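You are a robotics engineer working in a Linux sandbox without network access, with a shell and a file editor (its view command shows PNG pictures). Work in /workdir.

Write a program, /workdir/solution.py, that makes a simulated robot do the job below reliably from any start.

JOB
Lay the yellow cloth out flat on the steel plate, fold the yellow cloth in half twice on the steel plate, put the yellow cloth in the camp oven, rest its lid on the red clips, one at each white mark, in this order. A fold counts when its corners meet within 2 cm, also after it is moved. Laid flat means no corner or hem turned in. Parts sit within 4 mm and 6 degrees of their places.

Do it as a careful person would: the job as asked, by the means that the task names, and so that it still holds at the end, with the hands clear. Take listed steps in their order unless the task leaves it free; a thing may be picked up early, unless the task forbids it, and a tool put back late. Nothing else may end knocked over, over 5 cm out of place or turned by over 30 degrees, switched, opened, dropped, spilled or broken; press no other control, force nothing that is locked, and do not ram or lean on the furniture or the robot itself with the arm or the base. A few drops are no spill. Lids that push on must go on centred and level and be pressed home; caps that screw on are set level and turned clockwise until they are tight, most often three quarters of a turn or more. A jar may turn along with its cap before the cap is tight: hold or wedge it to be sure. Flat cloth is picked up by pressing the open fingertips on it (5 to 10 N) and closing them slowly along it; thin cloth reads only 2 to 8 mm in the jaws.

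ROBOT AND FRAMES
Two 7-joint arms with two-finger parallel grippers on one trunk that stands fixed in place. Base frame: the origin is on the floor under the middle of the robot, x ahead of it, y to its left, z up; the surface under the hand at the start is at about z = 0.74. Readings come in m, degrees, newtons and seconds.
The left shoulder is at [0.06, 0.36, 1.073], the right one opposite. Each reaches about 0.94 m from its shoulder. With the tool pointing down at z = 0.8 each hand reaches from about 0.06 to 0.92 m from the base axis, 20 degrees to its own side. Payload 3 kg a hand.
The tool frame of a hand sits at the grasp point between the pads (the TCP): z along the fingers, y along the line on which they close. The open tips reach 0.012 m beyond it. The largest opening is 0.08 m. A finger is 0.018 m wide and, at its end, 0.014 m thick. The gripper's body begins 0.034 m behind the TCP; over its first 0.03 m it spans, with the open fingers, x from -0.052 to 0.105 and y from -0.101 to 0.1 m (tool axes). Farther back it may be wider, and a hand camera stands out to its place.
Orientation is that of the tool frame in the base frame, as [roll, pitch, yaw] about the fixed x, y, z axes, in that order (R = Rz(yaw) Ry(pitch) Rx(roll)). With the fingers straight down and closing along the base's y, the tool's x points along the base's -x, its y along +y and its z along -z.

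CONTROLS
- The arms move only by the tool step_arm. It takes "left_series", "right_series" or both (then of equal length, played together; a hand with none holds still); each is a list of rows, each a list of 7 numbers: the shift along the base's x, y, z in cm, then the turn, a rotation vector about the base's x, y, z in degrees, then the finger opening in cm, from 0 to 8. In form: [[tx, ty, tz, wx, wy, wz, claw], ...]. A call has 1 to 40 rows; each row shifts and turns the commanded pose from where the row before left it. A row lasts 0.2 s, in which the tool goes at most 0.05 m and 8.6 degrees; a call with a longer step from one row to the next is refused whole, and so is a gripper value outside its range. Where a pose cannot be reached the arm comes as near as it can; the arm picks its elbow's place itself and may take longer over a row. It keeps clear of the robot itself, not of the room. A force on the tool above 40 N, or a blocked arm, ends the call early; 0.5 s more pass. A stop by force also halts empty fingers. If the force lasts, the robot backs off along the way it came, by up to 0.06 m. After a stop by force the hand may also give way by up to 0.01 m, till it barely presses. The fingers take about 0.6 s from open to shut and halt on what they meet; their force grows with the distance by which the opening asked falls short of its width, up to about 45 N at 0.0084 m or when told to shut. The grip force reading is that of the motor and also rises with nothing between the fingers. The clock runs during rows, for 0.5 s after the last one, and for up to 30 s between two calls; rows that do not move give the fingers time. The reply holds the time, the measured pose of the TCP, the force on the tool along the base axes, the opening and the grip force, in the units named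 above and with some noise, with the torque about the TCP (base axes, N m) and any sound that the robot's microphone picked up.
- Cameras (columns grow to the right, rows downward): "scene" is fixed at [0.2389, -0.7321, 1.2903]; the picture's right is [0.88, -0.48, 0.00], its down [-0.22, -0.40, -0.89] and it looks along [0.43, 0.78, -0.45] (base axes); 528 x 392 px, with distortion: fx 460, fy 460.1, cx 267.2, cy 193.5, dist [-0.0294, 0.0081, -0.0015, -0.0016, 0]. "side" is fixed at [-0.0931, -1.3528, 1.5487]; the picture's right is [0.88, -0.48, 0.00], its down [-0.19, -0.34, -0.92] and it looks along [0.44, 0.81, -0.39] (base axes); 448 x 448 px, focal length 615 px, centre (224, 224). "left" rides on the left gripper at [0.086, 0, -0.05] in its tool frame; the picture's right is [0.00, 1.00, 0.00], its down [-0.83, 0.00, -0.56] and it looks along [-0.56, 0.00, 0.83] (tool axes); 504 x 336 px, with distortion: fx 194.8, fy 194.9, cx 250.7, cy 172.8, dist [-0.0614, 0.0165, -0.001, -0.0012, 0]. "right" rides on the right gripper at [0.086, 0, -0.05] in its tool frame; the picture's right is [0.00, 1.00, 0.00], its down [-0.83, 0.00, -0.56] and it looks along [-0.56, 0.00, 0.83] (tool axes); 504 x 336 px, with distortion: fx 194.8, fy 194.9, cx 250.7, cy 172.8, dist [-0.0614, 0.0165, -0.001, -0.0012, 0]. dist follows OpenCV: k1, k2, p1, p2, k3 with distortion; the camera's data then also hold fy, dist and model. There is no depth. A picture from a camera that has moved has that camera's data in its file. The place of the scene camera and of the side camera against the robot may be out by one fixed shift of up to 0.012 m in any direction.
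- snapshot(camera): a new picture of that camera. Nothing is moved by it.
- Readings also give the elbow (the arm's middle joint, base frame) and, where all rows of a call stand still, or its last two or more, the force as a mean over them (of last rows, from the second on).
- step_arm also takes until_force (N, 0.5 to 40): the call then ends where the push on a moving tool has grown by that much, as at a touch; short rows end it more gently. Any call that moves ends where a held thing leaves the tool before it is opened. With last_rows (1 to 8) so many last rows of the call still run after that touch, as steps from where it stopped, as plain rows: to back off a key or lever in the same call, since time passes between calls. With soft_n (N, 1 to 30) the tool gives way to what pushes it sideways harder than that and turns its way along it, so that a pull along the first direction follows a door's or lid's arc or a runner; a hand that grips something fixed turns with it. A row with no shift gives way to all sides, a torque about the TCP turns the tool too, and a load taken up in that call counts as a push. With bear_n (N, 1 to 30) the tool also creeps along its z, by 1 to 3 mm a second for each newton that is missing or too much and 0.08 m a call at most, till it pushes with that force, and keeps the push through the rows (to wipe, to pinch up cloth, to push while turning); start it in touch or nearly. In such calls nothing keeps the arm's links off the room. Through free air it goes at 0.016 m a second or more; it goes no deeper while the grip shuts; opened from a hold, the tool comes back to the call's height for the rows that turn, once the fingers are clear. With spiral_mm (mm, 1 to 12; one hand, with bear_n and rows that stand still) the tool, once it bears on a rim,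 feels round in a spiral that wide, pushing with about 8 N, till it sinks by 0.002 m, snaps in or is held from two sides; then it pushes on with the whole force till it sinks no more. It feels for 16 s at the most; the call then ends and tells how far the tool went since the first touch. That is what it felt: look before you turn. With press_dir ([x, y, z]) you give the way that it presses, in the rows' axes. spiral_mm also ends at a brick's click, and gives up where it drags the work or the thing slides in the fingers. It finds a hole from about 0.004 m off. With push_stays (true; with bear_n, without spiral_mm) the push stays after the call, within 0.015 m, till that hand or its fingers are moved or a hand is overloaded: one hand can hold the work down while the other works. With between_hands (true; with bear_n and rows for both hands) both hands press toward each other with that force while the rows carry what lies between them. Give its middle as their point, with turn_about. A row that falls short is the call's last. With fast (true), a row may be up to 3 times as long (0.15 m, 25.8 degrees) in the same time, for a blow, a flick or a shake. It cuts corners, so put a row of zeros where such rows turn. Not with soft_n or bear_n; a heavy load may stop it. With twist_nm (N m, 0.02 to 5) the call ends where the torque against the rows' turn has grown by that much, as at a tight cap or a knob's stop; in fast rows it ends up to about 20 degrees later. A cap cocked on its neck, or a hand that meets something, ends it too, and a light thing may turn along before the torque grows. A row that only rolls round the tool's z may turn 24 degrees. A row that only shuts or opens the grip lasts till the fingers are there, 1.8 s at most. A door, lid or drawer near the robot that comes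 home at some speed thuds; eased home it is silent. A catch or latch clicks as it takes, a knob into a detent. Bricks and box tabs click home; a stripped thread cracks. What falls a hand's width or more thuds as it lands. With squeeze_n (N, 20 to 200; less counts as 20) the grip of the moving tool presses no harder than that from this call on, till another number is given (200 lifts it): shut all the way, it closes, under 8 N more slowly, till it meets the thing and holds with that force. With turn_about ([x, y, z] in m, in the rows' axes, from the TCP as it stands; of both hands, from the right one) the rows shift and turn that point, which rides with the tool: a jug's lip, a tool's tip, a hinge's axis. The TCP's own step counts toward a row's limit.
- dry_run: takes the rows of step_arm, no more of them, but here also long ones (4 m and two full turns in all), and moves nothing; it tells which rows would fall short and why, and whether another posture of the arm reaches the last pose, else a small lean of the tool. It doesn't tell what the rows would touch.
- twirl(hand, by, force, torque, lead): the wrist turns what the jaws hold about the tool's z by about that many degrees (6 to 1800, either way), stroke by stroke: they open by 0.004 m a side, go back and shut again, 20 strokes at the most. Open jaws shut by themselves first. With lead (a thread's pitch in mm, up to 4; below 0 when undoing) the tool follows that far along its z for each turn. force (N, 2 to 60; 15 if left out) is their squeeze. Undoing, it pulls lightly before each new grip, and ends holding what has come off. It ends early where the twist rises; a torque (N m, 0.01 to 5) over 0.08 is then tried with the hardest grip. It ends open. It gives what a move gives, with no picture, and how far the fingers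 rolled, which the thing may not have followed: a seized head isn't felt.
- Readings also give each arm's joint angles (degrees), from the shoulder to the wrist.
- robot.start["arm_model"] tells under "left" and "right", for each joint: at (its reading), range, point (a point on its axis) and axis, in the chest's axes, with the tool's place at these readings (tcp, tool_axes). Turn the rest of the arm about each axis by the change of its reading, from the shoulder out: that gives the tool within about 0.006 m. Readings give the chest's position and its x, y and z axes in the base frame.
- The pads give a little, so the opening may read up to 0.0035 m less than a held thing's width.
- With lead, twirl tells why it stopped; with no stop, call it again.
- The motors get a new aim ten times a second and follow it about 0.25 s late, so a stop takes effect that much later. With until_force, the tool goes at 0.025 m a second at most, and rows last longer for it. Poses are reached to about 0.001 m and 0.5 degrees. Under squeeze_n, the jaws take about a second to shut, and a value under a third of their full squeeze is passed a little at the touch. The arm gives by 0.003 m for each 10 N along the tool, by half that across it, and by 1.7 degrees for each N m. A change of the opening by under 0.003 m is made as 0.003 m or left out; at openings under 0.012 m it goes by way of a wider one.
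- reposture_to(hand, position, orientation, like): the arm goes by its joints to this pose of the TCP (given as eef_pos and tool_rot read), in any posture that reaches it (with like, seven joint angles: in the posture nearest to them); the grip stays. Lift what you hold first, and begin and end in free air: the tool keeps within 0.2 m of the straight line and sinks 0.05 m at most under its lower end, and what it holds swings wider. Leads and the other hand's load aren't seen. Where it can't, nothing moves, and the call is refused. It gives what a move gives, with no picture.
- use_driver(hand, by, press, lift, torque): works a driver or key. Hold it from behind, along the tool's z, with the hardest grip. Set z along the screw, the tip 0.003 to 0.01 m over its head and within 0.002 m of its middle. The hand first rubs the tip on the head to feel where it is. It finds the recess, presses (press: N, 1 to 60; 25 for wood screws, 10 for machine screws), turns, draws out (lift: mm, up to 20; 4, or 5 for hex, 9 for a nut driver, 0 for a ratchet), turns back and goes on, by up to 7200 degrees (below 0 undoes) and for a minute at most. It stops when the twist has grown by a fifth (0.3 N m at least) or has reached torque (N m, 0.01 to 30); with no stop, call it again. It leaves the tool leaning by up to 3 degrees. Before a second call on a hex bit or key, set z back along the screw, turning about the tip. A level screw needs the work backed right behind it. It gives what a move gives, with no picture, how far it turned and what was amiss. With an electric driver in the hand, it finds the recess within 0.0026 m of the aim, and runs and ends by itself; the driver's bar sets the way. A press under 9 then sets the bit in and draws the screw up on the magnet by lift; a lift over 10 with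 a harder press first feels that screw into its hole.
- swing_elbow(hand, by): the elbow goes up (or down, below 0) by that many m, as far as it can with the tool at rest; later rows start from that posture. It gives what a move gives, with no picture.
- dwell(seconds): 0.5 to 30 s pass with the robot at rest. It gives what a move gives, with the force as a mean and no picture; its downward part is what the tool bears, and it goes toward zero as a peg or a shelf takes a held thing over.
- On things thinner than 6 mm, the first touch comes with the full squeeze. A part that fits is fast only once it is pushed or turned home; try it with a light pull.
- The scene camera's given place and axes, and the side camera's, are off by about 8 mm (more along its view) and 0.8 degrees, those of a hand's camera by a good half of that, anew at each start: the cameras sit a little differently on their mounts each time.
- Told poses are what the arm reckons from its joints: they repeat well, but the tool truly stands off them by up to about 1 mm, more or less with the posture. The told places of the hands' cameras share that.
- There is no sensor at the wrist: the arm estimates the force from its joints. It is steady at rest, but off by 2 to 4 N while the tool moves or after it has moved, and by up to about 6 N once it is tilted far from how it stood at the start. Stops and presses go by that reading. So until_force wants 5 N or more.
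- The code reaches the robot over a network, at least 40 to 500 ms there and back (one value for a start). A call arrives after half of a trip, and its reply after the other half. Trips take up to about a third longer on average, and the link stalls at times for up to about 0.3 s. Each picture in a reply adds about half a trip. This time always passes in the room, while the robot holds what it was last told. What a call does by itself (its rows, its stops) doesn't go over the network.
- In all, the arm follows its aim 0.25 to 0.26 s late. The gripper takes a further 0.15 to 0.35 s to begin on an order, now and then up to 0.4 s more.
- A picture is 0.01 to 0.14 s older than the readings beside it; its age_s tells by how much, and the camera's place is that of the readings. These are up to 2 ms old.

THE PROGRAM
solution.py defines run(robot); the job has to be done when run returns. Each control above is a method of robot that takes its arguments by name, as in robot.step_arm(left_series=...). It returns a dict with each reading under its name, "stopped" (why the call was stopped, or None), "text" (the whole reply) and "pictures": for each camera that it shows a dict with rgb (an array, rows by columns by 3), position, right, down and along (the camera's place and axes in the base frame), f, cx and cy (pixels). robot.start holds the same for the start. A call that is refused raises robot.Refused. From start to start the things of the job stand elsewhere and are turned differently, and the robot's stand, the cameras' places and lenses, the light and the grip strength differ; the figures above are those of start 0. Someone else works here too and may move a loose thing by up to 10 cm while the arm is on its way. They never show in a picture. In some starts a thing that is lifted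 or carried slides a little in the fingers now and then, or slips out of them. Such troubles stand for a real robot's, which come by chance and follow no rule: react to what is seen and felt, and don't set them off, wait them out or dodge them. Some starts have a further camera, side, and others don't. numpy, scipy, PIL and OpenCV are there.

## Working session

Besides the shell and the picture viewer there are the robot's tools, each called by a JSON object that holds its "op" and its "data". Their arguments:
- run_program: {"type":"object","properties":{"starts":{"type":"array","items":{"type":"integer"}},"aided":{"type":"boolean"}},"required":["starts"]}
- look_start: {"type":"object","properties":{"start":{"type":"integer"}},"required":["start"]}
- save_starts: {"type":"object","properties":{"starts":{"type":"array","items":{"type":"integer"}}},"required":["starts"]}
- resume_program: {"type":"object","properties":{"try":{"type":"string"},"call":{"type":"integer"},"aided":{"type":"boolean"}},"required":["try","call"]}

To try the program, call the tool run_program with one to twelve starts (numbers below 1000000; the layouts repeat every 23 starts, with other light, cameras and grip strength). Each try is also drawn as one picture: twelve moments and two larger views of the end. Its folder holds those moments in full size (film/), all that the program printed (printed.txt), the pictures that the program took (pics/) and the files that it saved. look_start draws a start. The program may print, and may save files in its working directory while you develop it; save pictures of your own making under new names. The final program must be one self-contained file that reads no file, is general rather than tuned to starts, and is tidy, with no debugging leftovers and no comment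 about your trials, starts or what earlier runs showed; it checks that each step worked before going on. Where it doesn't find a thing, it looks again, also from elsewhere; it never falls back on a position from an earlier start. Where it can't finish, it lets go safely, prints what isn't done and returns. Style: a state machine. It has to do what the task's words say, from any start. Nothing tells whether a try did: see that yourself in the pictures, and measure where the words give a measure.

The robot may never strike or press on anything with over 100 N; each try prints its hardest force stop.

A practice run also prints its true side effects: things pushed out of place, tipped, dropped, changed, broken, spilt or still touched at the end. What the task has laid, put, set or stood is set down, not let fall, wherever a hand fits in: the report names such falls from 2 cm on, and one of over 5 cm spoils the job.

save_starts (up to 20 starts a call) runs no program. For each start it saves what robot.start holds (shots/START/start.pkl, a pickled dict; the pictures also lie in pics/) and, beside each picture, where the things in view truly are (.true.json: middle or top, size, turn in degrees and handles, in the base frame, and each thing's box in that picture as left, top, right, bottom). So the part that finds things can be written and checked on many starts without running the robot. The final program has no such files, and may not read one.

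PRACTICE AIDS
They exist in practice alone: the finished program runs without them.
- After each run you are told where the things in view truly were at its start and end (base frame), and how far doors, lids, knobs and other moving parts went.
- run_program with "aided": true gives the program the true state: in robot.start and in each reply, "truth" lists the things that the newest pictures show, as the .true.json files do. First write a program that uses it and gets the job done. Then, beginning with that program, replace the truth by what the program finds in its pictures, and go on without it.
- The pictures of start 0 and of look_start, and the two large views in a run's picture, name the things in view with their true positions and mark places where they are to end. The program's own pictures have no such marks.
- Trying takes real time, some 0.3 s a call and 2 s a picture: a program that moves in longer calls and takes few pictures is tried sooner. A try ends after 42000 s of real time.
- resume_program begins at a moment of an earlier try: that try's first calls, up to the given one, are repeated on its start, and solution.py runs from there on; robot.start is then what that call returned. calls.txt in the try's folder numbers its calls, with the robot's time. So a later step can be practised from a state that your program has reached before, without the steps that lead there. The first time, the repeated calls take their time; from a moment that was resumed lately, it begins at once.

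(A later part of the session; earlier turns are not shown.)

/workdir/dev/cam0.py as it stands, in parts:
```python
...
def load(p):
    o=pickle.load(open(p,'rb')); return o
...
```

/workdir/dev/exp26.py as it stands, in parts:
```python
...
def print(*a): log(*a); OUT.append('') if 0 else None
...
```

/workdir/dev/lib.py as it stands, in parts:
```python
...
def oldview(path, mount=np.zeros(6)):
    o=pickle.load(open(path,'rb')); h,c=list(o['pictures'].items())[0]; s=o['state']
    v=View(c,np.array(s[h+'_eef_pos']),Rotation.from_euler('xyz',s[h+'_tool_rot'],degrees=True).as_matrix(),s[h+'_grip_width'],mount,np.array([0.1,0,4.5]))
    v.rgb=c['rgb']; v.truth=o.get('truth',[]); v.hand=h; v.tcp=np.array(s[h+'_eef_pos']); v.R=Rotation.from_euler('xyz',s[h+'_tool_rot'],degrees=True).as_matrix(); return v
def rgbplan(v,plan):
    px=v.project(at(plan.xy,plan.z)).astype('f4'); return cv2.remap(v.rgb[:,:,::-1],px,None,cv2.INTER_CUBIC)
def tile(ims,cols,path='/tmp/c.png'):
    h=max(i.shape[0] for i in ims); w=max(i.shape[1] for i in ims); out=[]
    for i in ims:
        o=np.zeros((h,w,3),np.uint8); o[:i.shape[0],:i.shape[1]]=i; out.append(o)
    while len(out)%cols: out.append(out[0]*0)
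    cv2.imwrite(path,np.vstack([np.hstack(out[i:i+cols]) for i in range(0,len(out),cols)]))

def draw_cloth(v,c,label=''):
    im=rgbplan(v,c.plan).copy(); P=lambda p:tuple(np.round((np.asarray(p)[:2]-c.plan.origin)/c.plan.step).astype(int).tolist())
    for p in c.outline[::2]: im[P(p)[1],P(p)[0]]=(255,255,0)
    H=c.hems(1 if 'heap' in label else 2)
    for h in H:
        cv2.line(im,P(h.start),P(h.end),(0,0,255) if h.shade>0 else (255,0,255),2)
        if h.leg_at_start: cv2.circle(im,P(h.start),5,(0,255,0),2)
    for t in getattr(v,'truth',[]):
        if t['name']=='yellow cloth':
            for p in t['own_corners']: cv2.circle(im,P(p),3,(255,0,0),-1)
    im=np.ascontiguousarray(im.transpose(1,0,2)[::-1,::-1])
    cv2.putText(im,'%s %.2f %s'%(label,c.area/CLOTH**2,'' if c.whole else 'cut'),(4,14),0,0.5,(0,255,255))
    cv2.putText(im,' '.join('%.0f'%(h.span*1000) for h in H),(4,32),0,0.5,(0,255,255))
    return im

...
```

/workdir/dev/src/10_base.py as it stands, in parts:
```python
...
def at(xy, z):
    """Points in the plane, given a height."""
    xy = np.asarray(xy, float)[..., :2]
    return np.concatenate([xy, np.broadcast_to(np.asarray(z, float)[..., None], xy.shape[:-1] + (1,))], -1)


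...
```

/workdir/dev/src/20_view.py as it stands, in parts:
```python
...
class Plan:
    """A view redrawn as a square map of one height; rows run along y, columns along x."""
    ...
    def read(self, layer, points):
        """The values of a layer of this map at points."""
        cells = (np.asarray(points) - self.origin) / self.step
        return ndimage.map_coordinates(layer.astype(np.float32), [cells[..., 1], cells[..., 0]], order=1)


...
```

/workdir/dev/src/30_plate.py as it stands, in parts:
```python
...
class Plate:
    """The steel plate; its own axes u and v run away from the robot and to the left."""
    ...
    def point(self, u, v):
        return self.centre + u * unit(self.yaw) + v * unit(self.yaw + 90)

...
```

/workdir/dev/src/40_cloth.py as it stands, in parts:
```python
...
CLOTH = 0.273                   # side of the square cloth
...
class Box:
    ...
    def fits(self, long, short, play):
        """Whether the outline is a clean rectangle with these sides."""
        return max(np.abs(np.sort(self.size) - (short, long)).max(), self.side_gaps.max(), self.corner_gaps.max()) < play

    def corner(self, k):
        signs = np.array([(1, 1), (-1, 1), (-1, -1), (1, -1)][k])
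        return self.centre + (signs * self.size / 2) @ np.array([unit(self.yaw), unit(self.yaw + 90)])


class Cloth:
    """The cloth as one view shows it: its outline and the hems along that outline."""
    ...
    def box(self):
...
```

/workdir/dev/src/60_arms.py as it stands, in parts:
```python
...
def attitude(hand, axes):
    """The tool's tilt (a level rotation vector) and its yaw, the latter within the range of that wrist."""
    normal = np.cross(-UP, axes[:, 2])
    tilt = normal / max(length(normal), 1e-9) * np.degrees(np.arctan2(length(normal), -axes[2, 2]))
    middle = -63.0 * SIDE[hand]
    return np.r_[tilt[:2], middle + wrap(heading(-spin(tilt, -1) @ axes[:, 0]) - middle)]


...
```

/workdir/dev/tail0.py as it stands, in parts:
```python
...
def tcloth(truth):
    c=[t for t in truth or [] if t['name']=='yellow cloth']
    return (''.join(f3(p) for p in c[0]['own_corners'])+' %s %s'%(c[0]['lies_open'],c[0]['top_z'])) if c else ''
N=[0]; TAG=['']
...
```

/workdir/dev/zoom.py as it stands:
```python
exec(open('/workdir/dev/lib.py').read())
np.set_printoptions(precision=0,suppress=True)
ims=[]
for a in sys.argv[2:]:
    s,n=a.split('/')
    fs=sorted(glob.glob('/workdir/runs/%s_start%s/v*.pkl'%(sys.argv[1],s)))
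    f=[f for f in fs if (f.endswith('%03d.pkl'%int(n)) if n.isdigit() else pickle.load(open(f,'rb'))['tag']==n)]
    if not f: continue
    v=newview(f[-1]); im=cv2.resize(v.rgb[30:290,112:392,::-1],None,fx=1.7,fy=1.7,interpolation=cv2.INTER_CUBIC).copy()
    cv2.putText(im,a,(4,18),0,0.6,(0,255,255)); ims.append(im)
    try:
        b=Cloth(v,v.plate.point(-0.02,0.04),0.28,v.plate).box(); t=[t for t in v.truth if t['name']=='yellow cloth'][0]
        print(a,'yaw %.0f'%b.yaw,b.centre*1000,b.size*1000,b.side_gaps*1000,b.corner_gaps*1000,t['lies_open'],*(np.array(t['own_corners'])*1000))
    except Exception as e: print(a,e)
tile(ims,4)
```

{"op": "run_program", "data": {"starts": [0,1,2], "aided": true}}

```text
start 0: the program ran to its end; ended at 840 s after 506 calls; force stops 0; side effects: none; picture: runs/065_start0/film.png
truly, at the start (base frame, m): yellow cloth middle [0.676, 0.537, 0.759], its own corners [[0.672, 0.545, 0.741], [0.682, 0.451, 0.746], [0.697, 0.455, 0.763], [0.602, 0.611, 0.741]], 29% lying open; steel plate top [0.765, 0.085, 0.74], turned -90.0 degrees; oven top [0.825, -0.208, 0.766], turned -99.0 degrees; camp oven middle [0.825, -0.208, 0.786], turned -99.0 degrees; rim clip middle [0.591, -0.112, 0.76], turned -87.0 degrees; rim clip middle [0.594, -0.166, 0.76], turned -87.0 degrees; rim clip middle [0.597, -0.22, 0.76], turned -87.0 degrees; rim clip middle [0.6, -0.274, 0.76], turned -87.0 degrees; rim clip middle [0.603, -0.328, 0.76], turned -87.0 degrees; camp oven lid middle [0.945, 0.444, 0.766], turned -88.0 degrees; clip board middle [0.597, -0.22, 0.752], turned -87.0 degrees
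truly, at the end (base frame, m): yellow cloth middle [0.679, 0.124, 0.743], its own corners [[0.618, -0.005, 0.744], [0.619, -0.011, 0.741], [0.621, 0.257, 0.741], [0.623, 0.243, 0.761]], 47% lying open; steel plate top [0.765, 0.085, 0.74], turned -90.0 degrees; oven top [0.825, -0.208, 0.766], turned -99.0 degrees; camp oven middle [0.825, -0.208, 0.786], turned -99.0 degrees; rim clip middle [0.591, -0.112, 0.76], turned -87.0 degrees; rim clip middle [0.594, -0.166, 0.76], turned -87.0 degrees; rim clip middle [0.597, -0.22, 0.76], turned -87.0 degrees; rim clip middle [0.6, -0.274, 0.76], turned -87.0 degrees; rim clip middle [0.603, -0.328, 0.76], turned -87.0 degrees; camp oven lid middle [0.945, 0.444, 0.766], turned -88.0 degrees; clip board middle [0.597, -0.22, 0.752], turned -87.0 degrees
done 2

start 1: the program ran to its end; ended at 654 s after 327 calls; force stops 0; side effects: none; picture: runs/065_start1/film.png
truly, at the start (base frame, m): yellow cloth middle [0.676, 0.537, 0.759], its own corners [[0.671, 0.546, 0.741], [0.682, 0.451, 0.746], [0.697, 0.456, 0.763], [0.602, 0.611, 0.741]], 29% lying open; steel plate top [0.765, 0.085, 0.74], turned -90.0 degrees; oven top [0.84, -0.272, 0.766], turned -82.0 degrees; camp oven middle [0.84, -0.272, 0.786], turned -82.0 degrees; rim clip middle [0.617, -0.126, 0.76], turned -93.0 degrees; rim clip middle [0.614, -0.18, 0.76], turned -93.0 degrees; rim clip middle [0.611, -0.234, 0.76], turned -93.0 degrees; rim clip middle [0.608, -0.288, 0.76], turned -93.0 degrees; rim clip middle [0.605, -0.342, 0.76], turned -93.0 degrees; camp oven lid middle [0.941, 0.435, 0.766], turned -87.0 degrees; clip board middle [0.611, -0.234, 0.752], turned -93.0 degrees
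truly, at the end (base frame, m): yellow cloth middle [0.678, 0.125, 0.743], its own corners [[0.614, -0.003, 0.742], [0.619, -0.007, 0.741], [0.617, 0.257, 0.741], [0.612, 0.25, 0.744]], 47% lying open; steel plate top [0.765, 0.085, 0.74], turned -90.0 degrees; oven top [0.84, -0.272, 0.766], turned -82.0 degrees; camp oven middle [0.84, -0.272, 0.786], turned -82.0 degrees; rim clip middle [0.617, -0.126, 0.76], turned -93.0 degrees; rim clip middle [0.614, -0.18, 0.76], turned -93.0 degrees; rim clip middle [0.611, -0.234, 0.76], turned -93.0 degrees; rim clip middle [0.608, -0.288, 0.76], turned -93.0 degrees; rim clip middle [0.605, -0.342, 0.76], turned -93.0 degrees; camp oven lid middle [0.941, 0.435, 0.766], turned -87.0 degrees; clip board middle [0.611, -0.234, 0.752], turned -93.0 degrees
done 2

start 2: the program ran to its end; ended at 1617 s after 927 calls; force stops 0; side effects: none; picture: runs/065_start2/film.png
truly, at the start (base frame, m): yellow cloth middle [0.676, 0.537, 0.759], its own corners [[0.671, 0.546, 0.741], [0.682, 0.451, 0.746], [0.697, 0.456, 0.763], [0.602, 0.611, 0.741]], 29% lying open; steel plate top [0.765, 0.085, 0.74], turned -90.0 degrees; oven top [0.83, -0.287, 0.766], turned -94.0 degrees; camp oven middle [0.83, -0.287, 0.786], turned -94.0 degrees; rim clip middle [0.625, -0.119, 0.76], turned -92.0 degrees; rim clip middle [0.623, -0.173, 0.76], turned -92.0 degrees; rim clip middle [0.621, -0.227, 0.76], turned -92.0 degrees; rim clip middle [0.619, -0.281, 0.76], turned -92.0 degrees; rim clip middle [0.617, -0.335, 0.76], turned -92.0 degrees; camp oven lid middle [0.946, 0.441, 0.766], turned -89.0 degrees; clip board middle [0.621, -0.227, 0.752], turned -92.0 degrees
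truly, at the end (base frame, m): yellow cloth middle [0.649, 0.098, 0.746], its own corners [[0.598, -0.028, 0.741], [0.589, 0.23, 0.748], [0.642, 0.213, 0.741], [0.596, -0.031, 0.75]], 43% lying open; steel plate top [0.765, 0.085, 0.74], turned -90.0 degrees; oven top [0.83, -0.287, 0.766], turned -94.0 degrees; camp oven middle [0.83, -0.287, 0.786], turned -94.0 degrees; rim clip middle [0.625, -0.119, 0.76], turned -92.0 degrees; rim clip middle [0.623, -0.173, 0.76], turned -92.0 degrees; rim clip middle [0.621, -0.227, 0.76], turned -92.0 degrees; rim clip middle [0.619, -0.281, 0.76], turned -92.0 degrees; rim clip middle [0.617, -0.335, 0.76], turned -92.0 degrees; camp oven lid middle [0.946, 0.441, 0.766], turned -89.0 degrees; clip board middle [0.621, -0.227, 0.752], turned -92.0 degrees
done 0
```

```bash
cd /workdir; grep OUT runs/065_start*/log.txt
```

```text
runs/065_start0/log.txt:OUT 0.32 0.64 drawn109 0.79 out162 0.87 sm 0.86 drawn193 0.74 s34/0 0.73 out139 0.92 sm 0.92 0.53 s30/-42 0.50 drawn85 0.67 s15/6 0.68 out137 0.73 s47/30 0.75 out201 0.98 sm 1.04 F1[2 23] !fold_again F1[7 24] !fold_again F1[7 24] !fold_again F1[7 24] !fold_again F1[7 24] !fold_again F1[7 24] !fold_again F1[7 24] !fold_again F1[7 24] !fold_again F1[7 24]
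runs/065_start1/log.txt:OUT 0.33 0.61 s21/0 0.62 drawn100 0.89 s30/0 0.87 out198 1.04 sm 1.05 F1[6 8] !fold_again F1[6 9] !fold_again F1[6 9] !fold_again F1[6 9] !fold_again F1[6 9] !fold_again F1[6 9] !fold_again F1[6 9] !fold_again F1[6 9] !fold_again F1[6 9]
runs/065_start2/log.txt:OUT 0.32 0.74 s0/-24 0.79 out196 1.05 sm 1.04 F1[3 24] !fold_again !find_things F1[9 22] out198 0.46 0.43 0.55 s45/-36 0.55 drawn127 0.77 s47/42 0.85 out194 1.05 sm 1.04 F1[8 9] out200 0.52 s30/0 0.52 out200 0.52 s30/-12 0.52 out163 0.54 s54/-6 0.53 drawn141 0.88 s34/18 0.87 out200 1.04 sm 1.03 F1[6 7] !fold_again F1[3 7] out188 0.53 s30/-12 0.53 drawn139 0.40 0.49 0.36 0.36 0.74 0.50 s34/18 0.52 drawn113 0.79 out194 1.04 sm 1.03 F1[8 16] !fold_again F1[17 20] out190 0.46
```

```bash
cd /workdir; grep -n "^fold_again:\|^find_things:\|^[a-z_]*: " runs/065_start*/log.txt | cut -c1-160 | head -20; grep -n -B14 -m1 "Traceback" runs/065_start1/log.txt | cut -c1-260; grep -A14 -m1 "Traceback" runs/065_start1/log.txt | cut -c1-200
```

```text
runs/065_start0/log.txt:387:fold_again: a move was stopped: stopped in row 12 (left hand): the arm was blocked (arm near the other arm); the commanded pose is n
runs/065_start0/log.txt:423:fold_again: a pose is out of reach
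runs/065_start0/log.txt:459:fold_again: a pose is out of reach
runs/065_start0/log.txt:495:fold_again: a pose is out of reach
runs/065_start0/log.txt:531:fold_again: a pose is out of reach
runs/065_start0/log.txt:565:fold_again: a move was stopped: stopped in row 13 (left hand): the arm was blocked (arm near the other arm); the commanded pose is n
runs/065_start0/log.txt:602:fold_again: a pose is out of reach
runs/065_start0/log.txt:638:fold_again: a pose is out of reach
runs/065_start1/log.txt:192:fold_again: a move was stopped: stopped in row 10 (left hand): the arm was blocked (arm near the other arm); the commanded pose is n
runs/065_start1/log.txt:257:fold_again: a pose is out of reach
runs/065_start1/log.txt:293:fold_again: a pose is out of reach
runs/065_start1/log.txt:329:fold_again: a pose is out of reach
runs/065_start1/log.txt:365:fold_again: a pose is out of reach
runs/065_start1/log.txt:401:fold_again: a pose is out of reach
runs/065_start1/log.txt:437:fold_again: a pose is out of reach
runs/065_start1/log.txt:473:fold_again: a pose is out of reach
runs/065_start2/log.txt:160:fold_again: a move was stopped: stopped in row 11 (left hand): the arm was blocked (arm near the other arm); the commanded pose is n
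runs/065_start2/log.txt:186:find_things: a pose is out of reach
runs/065_start2/log.txt:627:fold_again: a move was stopped: stopped in row 12 (left hand): the arm was blocked (arm near the other arm); the commanded pose is n
runs/065_start2/log.txt:903:fold_again: a move was stopped: stopped in row 11 (left hand): the arm was blocked (arm near the other arm); the commanded pose is n
162-  323.6 l(621 125 1018) q-19/-41/17 y-179 w80.1 F(-0 1 1)  
163-look 18 inspect left 323.6 (596 -16 742)(601 -12 741)(598 262 741)(591 260 745) 0.51 0.756
164-Box(centre=array([0.66122265, 0.12359483]), yaw=np.float64(1.3048645887950574), size=array([0.13789303, 0.2769831 ]), side_gaps=array([0.0041555 , 0.00300939, 0.00348335, 0.00159256]), corner_gaps=array([0, 0, 0, 0]))
165-  325.6 l(621 126 1018) q-19/-40/16 y-179 w39.9 F(-0 0 1) r(579 -150 992) q-19/10/26 y-89 w39.9 F(-1 -0 -0)  
166-  333.8 l(646 275 963) q29/4/67 y-135 w39.9 F(2 0 1) r(646 -64 962) q-3/17/26 y45 w39.9 F(-2 -0 -0)  
167-  337.2 l(722 126 853) q29/-18/83 y-178 w39.9 F(1 0 1) r(618 122 853) q-27/10/30 y1 w39.9 F(-1 -0 -0)  
168-  338.6 l(724 124 788) q28/-19/78 y-178 w39.9 F(2 0 0) r(618 123 788) q-24/10/25 y2 w39.9 F(-1 -0 -1)  
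169-  339.8 l(723 124 761) q27/-19/76 y-178 w39.9 F(2 0 -0) r(618 122 762) q-23/11/24 y2 w39.9 F(-1 0 -0)  
170-  341.4 l(721 124 756) q27/-19/76 y-178 w39.9 F(4 1 4) r(620 123 757) q-23/11/23 y2 w39.9 F(-2 -1 4) {'bear_n': 6} 
171-  343.0 l(721 124 756) q27/-19/76 y-178 w39.9 F(3 0 6) {'bear_n': 7} 
172-  351.6 l(721 125 756) q27/-19/76 y-179 w4.8 F(2 -0 6) {'bear_n': 7} 
173-  352.8 l(721 125 756) q27/-19/76 y-179 w4.8 F(2 -0 6) {'bear_n': 7} 
174-  354.0 l(722 124 756) q27/-19/76 y-179 w4.6 F(2 -0 0)  
175-  357.3 l(742 125 756) q39/-32/84 y-179 w4.6 F(3 -0 -1) r(640 124 757) q-23/11/25 y1 w2.9 F(-1 -1 1)  stopped in row 10 (left hand): the arm was blocked (arm near the other arm); the commanded pose is now the measured one
176:Traceback (most recent call last):
Traceback (most recent call last):
  File "solution.py", line 1395, in run
    state = state()
  File "solution.py", line 1580, in fold_again
    self.laundry.fold_strip(self.box)
    ~~~~~~~~~~~~~~~~~~~~~~~^^^^^^^^^^
  File "solution.py", line 1104, in fold_strip
    arms.play({'left': [row + [0]] * len(openings), 'right': [row + [opening] for opening in openings]})
    ~~~~~~~~~^^^^^^^^^^^^^^^^^^^^^^^^^^^^^^^^^^^^^^^^^^^^^^^^^^^^^^^^^^^^^^^^^^^^^^^^^^^^^^^^^^^^^^^^^^^
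  File "solution.py", line 1764, in _p
    try: return _play(self,series,**o)
                ~~~~~^^^^^^^^^^^^^^^^^
  File "solution.py", line 799, in play
    raise Trouble('a move was stopped: ' + stopped)
<run_path>.Trouble: a move was stopped: stopped in row 10 (left hand): the arm was blocked (arm near the other arm); the commanded pose is now the measured one
```

```bash
cd /workdir; head -40 runs/063_start3/log.txt | cut -c1-200; cat dev/ik.py; sed -n 240,258p runs/065_start1/log.txt | cut -c1-220
```

```text
plate Plate(centre=array([0.76450816, 0.08516053]), yaw=np.float64(-0.04498478191430253), half=array([0.18554635, 0.18576163]), z=np.float64(0.737046553055167), brink=np.float64(-0.21800000000000003))
VAR dict(op=4,F=6,lift=0.004,pre=0.002,travel=0.028,sp=0.105,mg=0.007,over=0.03,tilt=55,side=-0.01)
look 1 fold1 left 324.1 (583 -14 742)(586 -9 741)(586 263 741)(584 262 745) 0.5 0.756
  327.2 l(619 125 1012) q-24/-42/16 y-179 w39.7 F(0 -1 1) r(578 -149 989) q-24/10/26 y-89 w39.7 F(-1 1 0)  
  335.8 l(645 275 957) q30/4/66 y-135 w39.7 F(2 -0 1) r(645 -65 957) q-2/16/26 y45 w39.7 F(-1 1 -1)  
  339.3 l(713 127 847) q30/-18/80 y-180 w39.7 F(-0 -2 0) r(608 126 848) q-28/9/29 y-0 w39.7 F(-1 0 -1)  
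  341.0 l(712 125 782) q28/-20/76 y-180 w39.7 F(-0 -1 0) r(608 125 781) q-25/10/24 y0 w39.7 F(-0 0 -0)  
  342.4 l(712 125 756) q27/-20/75 y-180 w39.7 F(2 -1 0) r(608 126 758) q-24/11/23 y0 w39.7 F(-0 0 4)  
  344.2 l(712 125 755) q27/-20/74 y-180 w39.7 F(0 -1 6) r(608 126 758) q-24/11/23 y0 w39.7 F(-1 0 5) {'bear_n': 6} 
  345.9 l(712 125 755) q27/-20/74 y-180 w39.7 F(0 -1 6) {'bear_n': 7} 
  354.1 l(712 125 755) q27/-20/74 y-180 w4.3 F(-1 -0 8) {'bear_n': 7} 
  355.3 l(712 125 755) q27/-20/74 y-180 w4.3 F(-1 -0 8) {'bear_n': 7} 
  357.3 l(712 126 755) q27/-20/75 y-180 w4.3 F(-0 0 0)  
  360.6 l(738 125 755) q26/-20/82 y-180 w4.3 F(1 -1 1) r(635 126 758) q-23/11/25 y0 w2.9 F(-3 1 8)  
  361.9 r(635 126 758) q-23/11/25 y0 w2.9 F(-3 1 8)  
  365.4 l(708 148 881) q30/-9/73 y-155 w4.1 F(0 -1 -0) r(612 104 878) q-15/6/23 y25 w2.9 F(-2 2 -0)  
  370.9 l(495 201 798) q33/31/15 y-93 w4.1 F(1 -1 1) r(489 96 797) q19/13/12 y87 w2.6 F(-1 1 -0)  
  374.2 l(700 190 764) q19/14/25 y-94 w4.1 F(1 -1 2) r(696 85 765) q12/8/28 y88 w2.6 F(-2 2 3)  
  381.4 l(700 190 764) q19/14/25 y-94 w30.2 F(1 -1 2) r(695 84 764) q12/8/28 y88 w29.6 F(-2 1 0)  
  383.1 l(748 188 766) q20/13/16 y-96 w30.2 F(-0 -0 1) r(742 84 766) q9/5/22 y90 w29.6 F(-1 2 -0)  
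  385.2 l(748 189 836) q20/15/22 y-96 w30.2 F(1 -2 -0) r(743 84 837) q9/4/26 y90 w29.6 F(-1 1 0)  
  387.9 l(748 189 878) q20/15/25 y-96 w30.2 F(1 -2 1) r(564 -156 987) q25/33/23 y89 w29.6 F(-2 1 1)  
  390.2 l(739 190 980) q22/16/34 y-96 w80.0 F(1 -2 1)  
  393.9 l(620 125 1012) q-24/-42/16 y-179 w80.0 F(0 -1 1)  
  395.2 l(620 125 1012) q-24/-42/16 y-179 w80.0 F(0 -1 1)  
look 2 stack left 395.2 (614 48 741)(606 53 741)(602 50 743)(609 49 746) 0.27 0.759
Box(centre=array([0.67042914, 0.12285957]), yaw=np.float64(4.092535154058661), size=array([0.14398655, 0.13766091]), side_gaps=array([0.00179015, 0.00392482, 0.00196429, 0.0022286 ]), corner_gaps=arra
  397.7 r(564 -155 987) q25/33/23 y89 w29.6 F(-1 1 -0)  
  399.2 l(620 125 1012) q-23/-40/16 y-179 w69.9 F(-0 -2 2)  
  405.9 l(767 124 877) q-4/3/58 y-0 w69.9 F(0 -1 1)  
  407.6 l(767 123 782) q-3/3/50 y0 w69.9 F(1 -1 0)  
  408.9 l(767 123 756) q-3/3/48 y0 w69.9 F(0 -1 0)  
  410.6 l(767 123 751) q-3/3/48 y0 w69.9 F(-0 -1 1) {'bear_n': 3} 
  413.9 l(672 122 751) q-2/3/34 y-0 w69.9 F(3 0 3) {'bear_n': 3} 
  415.4 l(682 123 800) q-3/3/39 y0 w69.9 F(1 -2 -1)  
  416.5 l(682 123 837) q-3/3/42 y0 w69.9 F(1 -1 -1)  
  417.6 l(682 123 877) q-3/2/46 y0 w69.9 F(0 -1 -1) r(564 -154 987) q25/33/23 y89 w29.6 F(-1 -0 1)  
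  419.1 l(682 123 980) q-3/2/57 y0 w80.0 F(0 -2 -0)  
  424.6 l(619 125 1012) q-18/-41/16 y-179 w80.0 F(-0 -2 1)  
  425.9 l(619 125 1012) q-18/-41/16 y-179 w80.0 F(-0 -2 1)  
exec(open('/workdir/dev/lib.py').read())
S0=pickle.load(open('/workdir/shots/0/start.pkl','rb'))
AM=S0['arm_model']
for m in AM.values():
    if isinstance(m,dict) and 'at' in m: m['joints']=[{k:m[k][i] for k in ('at','range','point','axis')} for i in range(7)]
def fk(h,q):
    m=AM[h]; R=np.eye(3); t=np.zeros(3); J=[]
    for j,a in zip(m['joints'],q):
        ax=R@np.array(j['axis']); p=R@np.array(j['point'])+t; J.append((ax,p))
        Q=Rotation.from_rotvec(ax*np.radians(a-j['at'])).as_matrix(); R=Q@R; t=Q@(t-p)+p
    return R@np.array(m['tcp'])+t+[0,0,1.0731], R@np.array(m['tool_axes']).T, J
def ik(h,p,A,seeds=None,margin=3):
    rg=np.array([j['range'] for j in AM[h]['joints']],float); lo,hi=rg[:,0]+margin,rg[:,1]-margin
    lo[3]=max(lo[3],28)
    def res(q):
        x,R,_=fk(h,q); return np.r_[(x-p)*1000,Rotation.from_matrix(R@A.T).as_rotvec(degrees=True)*3]
    def jac(q):
        x,R,J=fk(h,q); return np.array([np.r_[np.cross(ax,x-[0,0,1.0731]-pp)*1000*np.pi/180,ax*3] for ax,pp in J]).T
    best=None
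    inward=-SIDE[h]*heading(p[:2]-SHOULDER[h]); roll=inward+SIDE[h]*attitude(h,A)[2]
    for s in seeds or [[inward-o,45,o,70,0,50,np.clip(roll,-200,110)] for o in (0,40,-40)]:
        r=least_squares(res,np.clip(s,lo+.1,hi-.1),jac,bounds=(lo,hi),max_nfev=60)
        if best is None or r.cost<best.cost: best=r
        if r.cost<0.01: break
    return np.sqrt(2*best.cost),best.x
def truth(s,name):
    d=json.load(open('/workdir/shots/%d/pics/000_scene.true.json'%s)); d=d if isinstance(d,list) else d['things']
    return [t for t in d if t['name']==name]
    ~~~~~~~~~~~~~~~~~~^^^^^^^^^^^^^^^^^^^^^^^^^^^^^^^^^^^^^^^^^^
  File "solution.py", line 931, in approach_pair
    self.arms.arrive(way(0.045, spacing, yaw))
    ~~~~~~~~~~~~~~~~^^^^^^^^^^^^^^^^^^^^^^^^^^
  File "solution.py", line 845, in arrive
    self.move(*ways, {hand: Pose() for hand in ways[-1]}, **options)
    ~~~~~~~~~^^^^^^^^^^^^^^^^^^^^^^^^^^^^^^^^^^^^^^^^^^^^^^^^^^^^^^^
  File "solution.py", line 805, in move
    return self.play(self.rows(ways, step, turn), **options)
           ~~~~~~~~~^^^^^^^^^^^^^^^^^^^^^^^^^^^^^^^^^^^^^^^^
  File "solution.py", line 1764, in _p
    try: return _play(self,series,**o)
                ~~~~~^^^^^^^^^^^^^^^^^
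  File "solution.py", line 801, in play
    raise Unreachable('a pose is out of reach')
<run_path>.Unreachable: a pose is out of reach

fold_again: a pose is out of reach
  453.8 l(744 125 819) q65/-55/95 y-179 w49.6 F(2 -0 -2) r(639 124 805) q-25/11/28 y0 w49.8 F(-2 0 -1)  
```

```bash
cd /workdir; for s in 0 2; do grep -n "^look" runs/065_start$s/log.txt | sed -n '9,60p' | cut -c1-130 | grep -n -E " (0\.4[5-9]|0\.5[0-2]|1\.0|0\.9[5-9]) " | head -12; done
```

```text
14:214:look 22 inspect left 370.5 (702 134 741)(893 123 741)(649 164 741)(548 178 741) 0.48 0.77
15:228:look 23 inspect left 392.0 (692 121 741)(848 15 741)(673 166 741)(602 240 741) 0.46 0.778
21:337:look 29 inspect left 568.5 (622 -19 741)(894 -22 743)(893 248 742)(632 245 759) 0.97 0.759
23:394:look 31 inspect left 654.6 (618 -5 744)(619 -11 741)(621 257 741)(623 243 761) 0.47 0.761
24:430:look 32 inspect left 683.6 (618 -5 744)(619 -11 741)(621 257 741)(623 243 761) 0.47 0.761
25:466:look 33 inspect left 709.4 (618 -5 744)(619 -11 741)(621 257 741)(623 243 761) 0.47 0.761
26:502:look 34 inspect left 734.1 (618 -5 744)(619 -11 741)(621 257 741)(623 243 761) 0.47 0.761
27:538:look 35 inspect left 761.9 (618 -5 744)(619 -11 741)(621 257 741)(623 243 761) 0.47 0.761
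28:571:look 36 inspect left 783.2 (618 -5 744)(619 -11 741)(621 257 741)(623 243 761) 0.47 0.761
29:609:look 37 inspect left 807.4 (618 -5 744)(619 -11 741)(621 257 741)(623 243 761) 0.47 0.761
30:645:look 38 inspect left 835.9 (618 -5 744)(619 -11 741)(621 257 741)(623 243 761) 0.47 0.761
6:91:look 14 inspect left 165.6 (566 -31 744)(565 243 741)(840 243 741)(825 -13 741) 0.99 0.75
7:97:look 15 inspect left 173.2 (566 -31 744)(565 243 741)(840 243 741)(825 -13 741) 0.99 0.75
8:111:look 16 inspect left 194.9 (611 -18 744)(614 255 741)(889 252 741)(862 -9 741) 0.98 0.751
10:191:look 18 find_things right 284.6 (609 5 749)(612 253 742)(616 261 741)(630 9 745) 0.49 0.762
11:193:look 19 find_things right 286.9 (609 5 749)(612 253 742)(616 261 741)(630 9 745) 0.49 0.762
12:195:look 20 find_things right 290.6 (609 5 749)(612 253 742)(616 261 741)(630 9 745) 0.49 0.762
13:197:look 21 find_things right 294.6 (609 5 749)(612 253 742)(616 261 741)(630 9 745) 0.49 0.762
14:200:look 22 find_things left 302.1 (609 5 749)(612 253 742)(616 261 741)(630 9 745) 0.49 0.762
15:202:look 23 find_things left 304.7 (609 5 749)(612 253 742)(616 261 741)(630 9 745) 0.49 0.762
16:204:look 24 find_things left 308.6 (609 5 749)(612 253 742)(616 261 741)(630 9 745) 0.49 0.762
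17:206:look 25 find_things left 312.4 (609 5 749)(612 253 742)(616 261 741)(630 9 745) 0.49 0.762
18:212:look 26 find_things right 329.5 (609 5 749)(612 253 742)(616 261 741)(630 9 745) 0.49 0.762
```

```bash
cd /workdir; grep "^look" runs/065_start0/log.txt | sed -n '27,31p' | cut -c1-130;  grep "^look" runs/065_start2/log.txt | sed -n '17p'| cut -c1-130; python3 dev/zoom.py 065 0/27 0/28 0/29 0/30 2/14 2/16 2/17 1/18
```

```text
look 27 inspect left 506.7 (574 137 741)(635 -1 741)(815 181 742)(807 263 759) 0.69 0.764
look 28 inspect left 547.0 (580 55 741)(850 42 743)(850 315 741)(586 303 758) 0.91 0.768
look 29 inspect left 568.5 (622 -19 741)(894 -22 743)(893 248 742)(632 245 759) 0.97 0.759
look 30 inspect left 614.7 (594 -16 743)(595 -16 741)(593 259 741)(596 249 762) 0.5 0.762
look 31 inspect left 654.6 (618 -5 744)(619 -11 741)(621 257 741)(623 243 761) 0.47 0.761
look 17 inspect left 235.5 (587 -9 749)(592 267 743)(592 265 741)(606 5 743) 0.5 0.754
0/27 yaw 30 [739. 122.] [272. 200.] [41.  3. 13. 27.] [ 6.  2.  0. 28.] 0.69 [574. 137. 741.] [635.  -1. 741.] [815. 181. 742.] [807. 263. 759.]
0/28 yaw 0 [722. 181.] [259. 273.] [ 2.  3. 19.  4.] [4. 3. 1. 0.] 0.91 [580.  55. 741.] [850.  42. 743.] [850. 315. 741.] [586. 303. 758.]
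0/29 yaw -1 [758. 117.] [270. 275.] [4. 4. 4. 2.] [3. 6. 0. 0.] 0.97 [622. -19. 741.] [894. -22. 743.] [893. 248. 742.] [632. 245. 759.]
0/30 yaw 1 [657. 123.] [138. 278.] [3. 2. 5. 2.] [0. 6. 1. 0.] 0.5 [594. -16. 743.] [595. -16. 741.] [593. 259. 741.] [596. 249. 762.]
2/14 yaw 0 [703. 106.] [275. 272.] [6. 4. 2. 3.] [ 3.  0.  0. 13.] 0.99 [566. -31. 744.] [565. 243. 741.] [840. 243. 741.] [825. -13. 741.]
2/16 yaw -1 [749. 117.] [273. 273.] [9. 4. 2. 3.] [ 0.  0.  0. 12.] 0.98 [611. -18. 744.] [614. 255. 741.] [889. 252. 741.] [862.  -9. 741.]
2/17 yaw -1 [656. 129.] [138. 276.] [3. 4. 1. 1.] [3. 1. 0. 0.] 0.5 [587.  -9. 749.] [592. 267. 743.] [592. 265. 741.] [606.   5. 743.]
1/18 yaw 1 [661. 124.] [138. 277.] [4. 3. 3. 2.] [0 0 0 0] 0.51 [596. -16. 742.] [601. -12. 741.] [598. 262. 741.] [591. 260. 745.]
```

View /tmp/c.png

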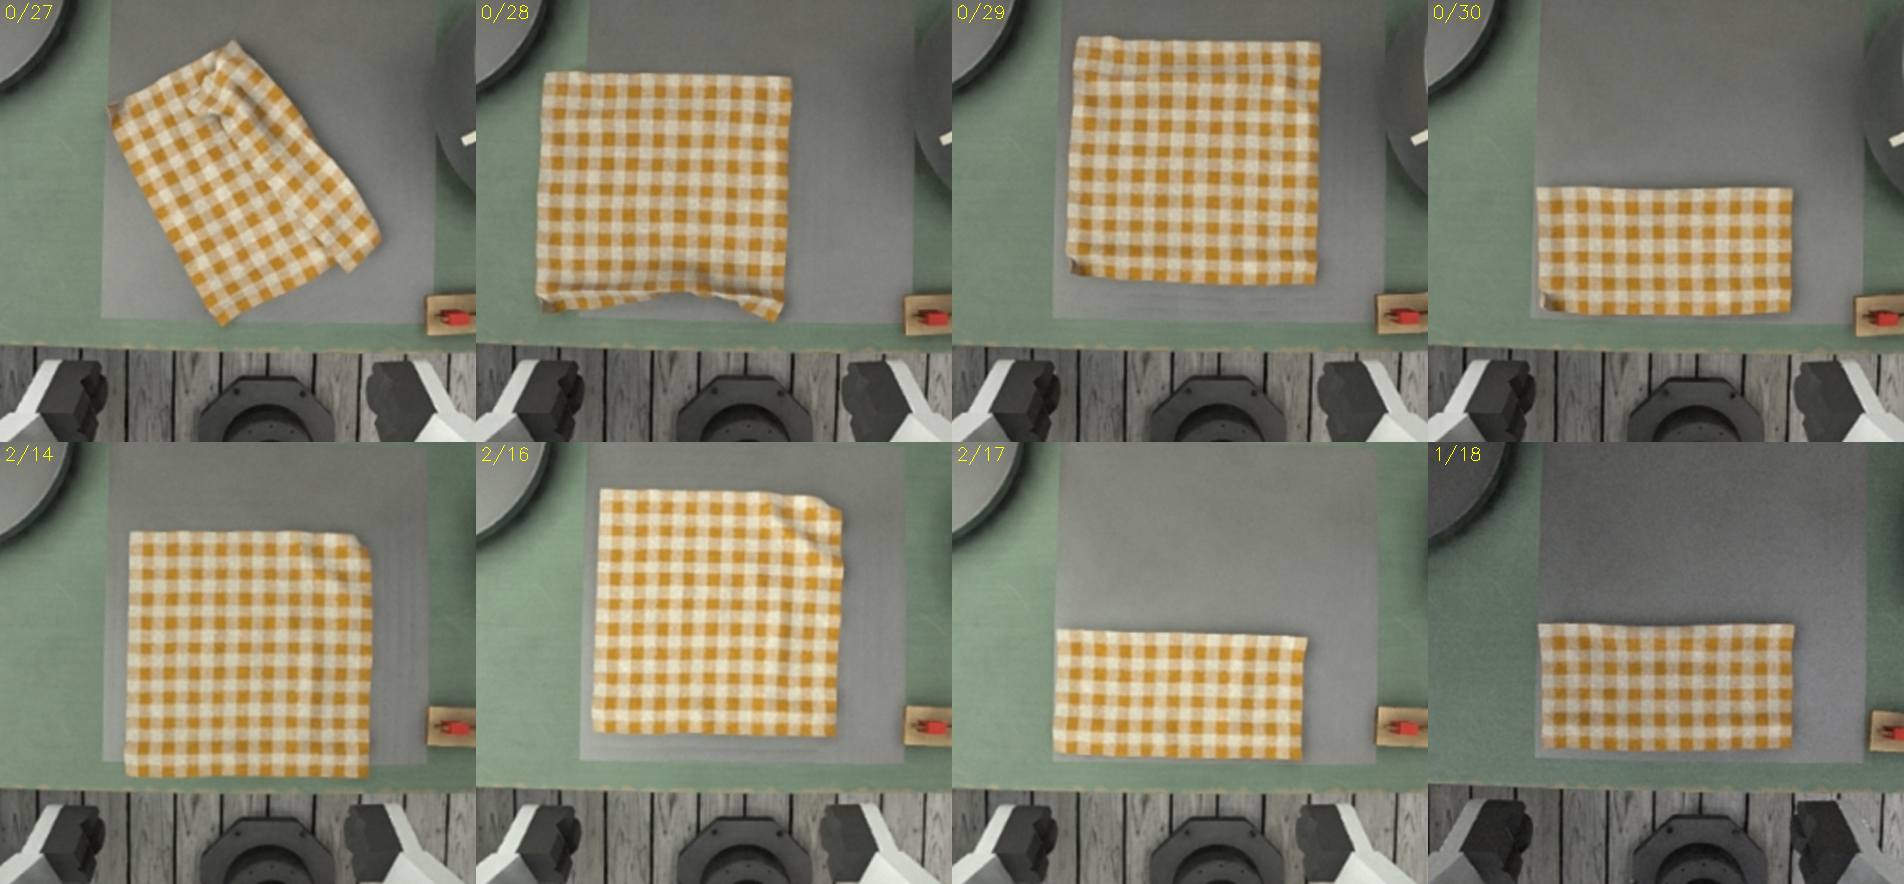

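```bash
cd /workdir; cat > /tmp/corn.py <<'E'
exec(open('/workdir/dev/lib.py').read())
np.set_printoptions(precision=0,suppress=True,linewidth=200)
rows=[]; seen=set()
for f in sorted(glob.glob('/workdir/runs/*/v*.pkl')):
    try: o=pickle.load(open(f,'rb'))
    except Exception: continue
    if not isinstance(o,dict) or not o.get('plate') or 'mount' not in o or 'left' not in o['pictures']: continue
    t=[t for t in o.get('truth') or [] if t['name']=='yellow cloth']
    if not t or t[0]['lies_open']<0.9: continue
    T=np.array(t[0]['own_corners']); key=tuple(T.round(3).ravel())
    if key in seen: continue
    o['plate'].setdefault('brink',-0.215)
    try:
        v=oldview(f,o['mount']); p=Plate(**o['plate'])
        if abs(attitude('left',v.R)[2]+179)>10: continue
        c=Cloth(v,p.point(-0.02,0.04),0.28,p); b=c.box()
    except Exception as e: continue
    seen.add(key)
    C=np.array([b.corner(k) for k in range(4)]); idx=[np.argmin(np.linalg.norm(T[:,:2]-q,axis=1)) for q in C]
    d=np.linalg.norm(at(C,0.741)-T[idx],axis=1)
    rows.append((f,t[0]['lies_open'],d,T[idx,2]-0.741,b))
    print(f[14:-4].replace('start',''),t[0]['lies_open'],'d',d*1000,'z',(T[idx,2]-0.741)*1000,'sz',b.size*1000,'sg',b.side_gaps*1000,'cg',b.corner_gaps*1000,'FIT' if b.fits(CLOTH,CLOTH,0.0125) else '')
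pickle.dump([r[:4] for r in rows],open('/tmp/corn.pkl','wb'))
E
python3 /tmp/corn.py > /tmp/corn.txt; wc -l /tmp/corn.txt; grep FIT /tmp/corn.txt | sed 's/  */ /g' | cut -c1-120
```

```text
60 /tmp/corn.txt
025_2/v014 0.99 d [2. 1. 4. 1.] z [0. 0. 0. 0.] sz [274. 273.] sg [3. 3. 6. 2.] cg [1. 3. 2. 1.] FIT
028_11/v015 0.98 d [4. 3. 2. 4.] z [0. 2. 0. 0.] sz [274. 273.] sg [3. 3. 3. 4.] cg [2. 0. 2. 2.] FIT
028_11/v016 0.98 d [4. 2. 2. 6.] z [0. 2. 0. 0.] sz [276. 271.] sg [3. 3. 3. 4.] cg [2. 0. 1. 3.] FIT
028_11/v017 0.99 d [4. 6. 6. 4.] z [0. 3. 6. 1.] sz [276. 273.] sg [3. 2. 4. 5.] cg [1. 0. 1. 0.] FIT
028_4/v013 0.98 d [17. 8. 2. 3.] z [16. 7. 0. 1.] sz [275. 273.] sg [4. 4. 3. 2.] cg [0 0 0 0] FIT
028_6/v013 0.99 d [5. 1. 3. 7.] z [0. 0. 1. 0.] sz [277. 276.] sg [6. 3. 3. 3.] cg [3. 0. 1. 2.] FIT
031_1/v014 1.0 d [4. 7. 3. 2.] z [4. 2. 0. 1.] sz [273. 276.] sg [2. 6. 4. 2.] cg [0. 3. 0. 0.] FIT
031_11/v014 0.98 d [ 1. 12. 3. 1.] z [0. 0. 0. 0.] sz [271. 276.] sg [2. 8. 5. 2.] cg [0. 8. 0. 0.] FIT
031_3/v017 0.97 d [9. 9. 3. 4.] z [0. 0. 0. 0.] sz [273. 273.] sg [3. 9. 5. 3.] cg [5. 7. 0. 1.] FIT
031_6/v014 0.98 d [ 3. 2. 11. 4.] z [0. 1. 0. 1.] sz [274. 275.] sg [2. 3. 8. 5.] cg [0. 0. 9. 0.] FIT
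031_7/v014 0.96 d [ 2. 18. 6. 3.] z [0. 3. 0. 1.] sz [272. 276.] sg [ 2. 11. 7. 3.] cg [ 0. 12. 3. 0.] FIT
031_8/v017 0.97 d [ 0. 8. 11. 28.] z [ 0. 2. 10. 22.] sz [271. 275.] sg [2. 4. 3. 9.] cg [0. 4. 2. 1.] FIT
031_9/v015 0.99 d [8. 6. 4. 6.] z [0. 0. 0. 2.] sz [276. 274.] sg [3. 3. 5. 1.] cg [4. 0. 0. 0.] FIT
032_10/v013 0.98 d [2. 4. 3. 3.] z [0. 2. 0. 0.] sz [269. 274.] sg [3. 5. 2. 3.] cg [0. 1. 1. 0.] FIT
032_3/v014 0.98 d [2. 5. 1. 5.] z [1. 2. 0. 1.] sz [275. 275.] sg [4. 3. 2. 2.] cg [0. 0. 0. 1.] FIT
032_6/v017 0.94 d [10. 5. 5. 37.] z [ 0. 1. 0. 27.] sz [269. 270.] sg [11. 5. 7. 3.] cg [6. 3. 1. 6.] FIT
032_6/v018 0.94 d [ 3. 4. 6. 38.] z [ 0. 1. 0. 27.] sz [268. 270.] sg [4. 3. 4. 5.] cg [0. 1. 0. 8.] FIT
032_9/v014 0.98 d [ 4. 17. 3. 7.] z [ 1. 13. 0. 1.] sz [275. 276.] sg [3. 4. 3. 6.] cg [0. 3. 3. 0.] FIT
065_0/v029 0.97 d [ 5. 22. 1. 3.] z [ 1. 18. 0. 2.] sz [270. 275.] sg [4. 4. 4. 2.] cg [3. 6. 0. 0.] FIT
065_1/v015 0.98 d [1. 3. 1. 2.] z [0. 0. 0. 1.] sz [269. 275.] sg [2. 2. 2. 2.] cg [0 0 0 0] FIT
065_1/v017 0.97 d [1. 3. 1. 2.] z [0. 2. 0. 1.] sz [272. 275.] sg [3. 3. 2. 2.] cg [0. 1. 0. 0.] FIT
065_2/v016 0.98 d [ 1. 1. 3. 25.] z [0. 0. 3. 0.] sz [273. 273.] sg [9. 4. 2. 3.] cg [ 0. 0. 0. 12.] FIT
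065_2/v034 0.99 d [10. 5. 2. 1.] z [5. 4. 0. 1.] sz [274. 275.] sg [4. 5. 2. 3.] cg [4. 0. 0. 3.] FIT
065_2/v035 0.98 d [10. 5. 2. 3.] z [6. 4. 0. 1.] sz [270. 274.] sg [5. 3. 2. 3.] cg [3. 0. 0. 0.] FIT
065_2/v046 0.99 d [7. 4. 5. 3.] z [6. 0. 2. 0.] sz [272. 273.] sg [3. 3. 4. 4.] cg [0. 2. 0. 0.] FIT
065_2/v048 0.96 d [7. 7. 3. 4.] z [6. 0. 2. 0.] sz [269. 274.] sg [2. 5. 3. 4.] cg [0. 4. 1. 0.] FIT
065_2/v061 0.98 d [ 1. 14. 7. 4.] z [ 0. 11. 5. 0.] sz [275. 271.] sg [3. 4. 5. 2.] cg [3. 1. 1. 4.] FIT
065_2/v062 0.97 d [ 2. 15. 7. 6.] z [ 0. 12. 5. 0.] sz [273. 270.] sg [4. 4. 5. 3.] cg [1. 2. 1. 5.] FIT
```

```bash
cd /workdir; cat > /tmp/c2.py <<'E'
exec(open('/workdir/dev/lib.py').read())
ims=[]
for a in '028_4/013 031_11/014 031_3/017 031_6/014 031_7/014 031_8/017 032_6/018 032_9/014 065_2/061 065_2/035'.split():
    r,n=a.split('/'); f='/workdir/runs/%s/v%s.pkl'%(r.replace('_','_start'),n)
    o=pickle.load(open(f,'rb')); o['plate'].setdefault('brink',-0.215); v=oldview(f,o['mount']); p=Plate(**o['plate'])
    b=Cloth(v,p.point(-0.02,0.04),0.28,p).box()
    pl=Plan(v,b.centre,0.16,p.z,0.0008); im=rgbplan(v,pl).copy()
    for q in [t for t in v.truth if t['name']=='yellow cloth'][0]['own_corners']: cv2.circle(im,tuple(np.round((np.array(q[:2])-pl.origin)/pl.step).astype(int).tolist()),3,(255,0,0),-1)
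    im=np.ascontiguousarray(im.transpose(1,0,2)[::-1,::-1]); cv2.putText(im,a,(4,14),0,0.5,(0,255,255)); ims.append(im)
tile(ims,5)
E
python3 /tmp/c2.py
```

```text
(no output)
```

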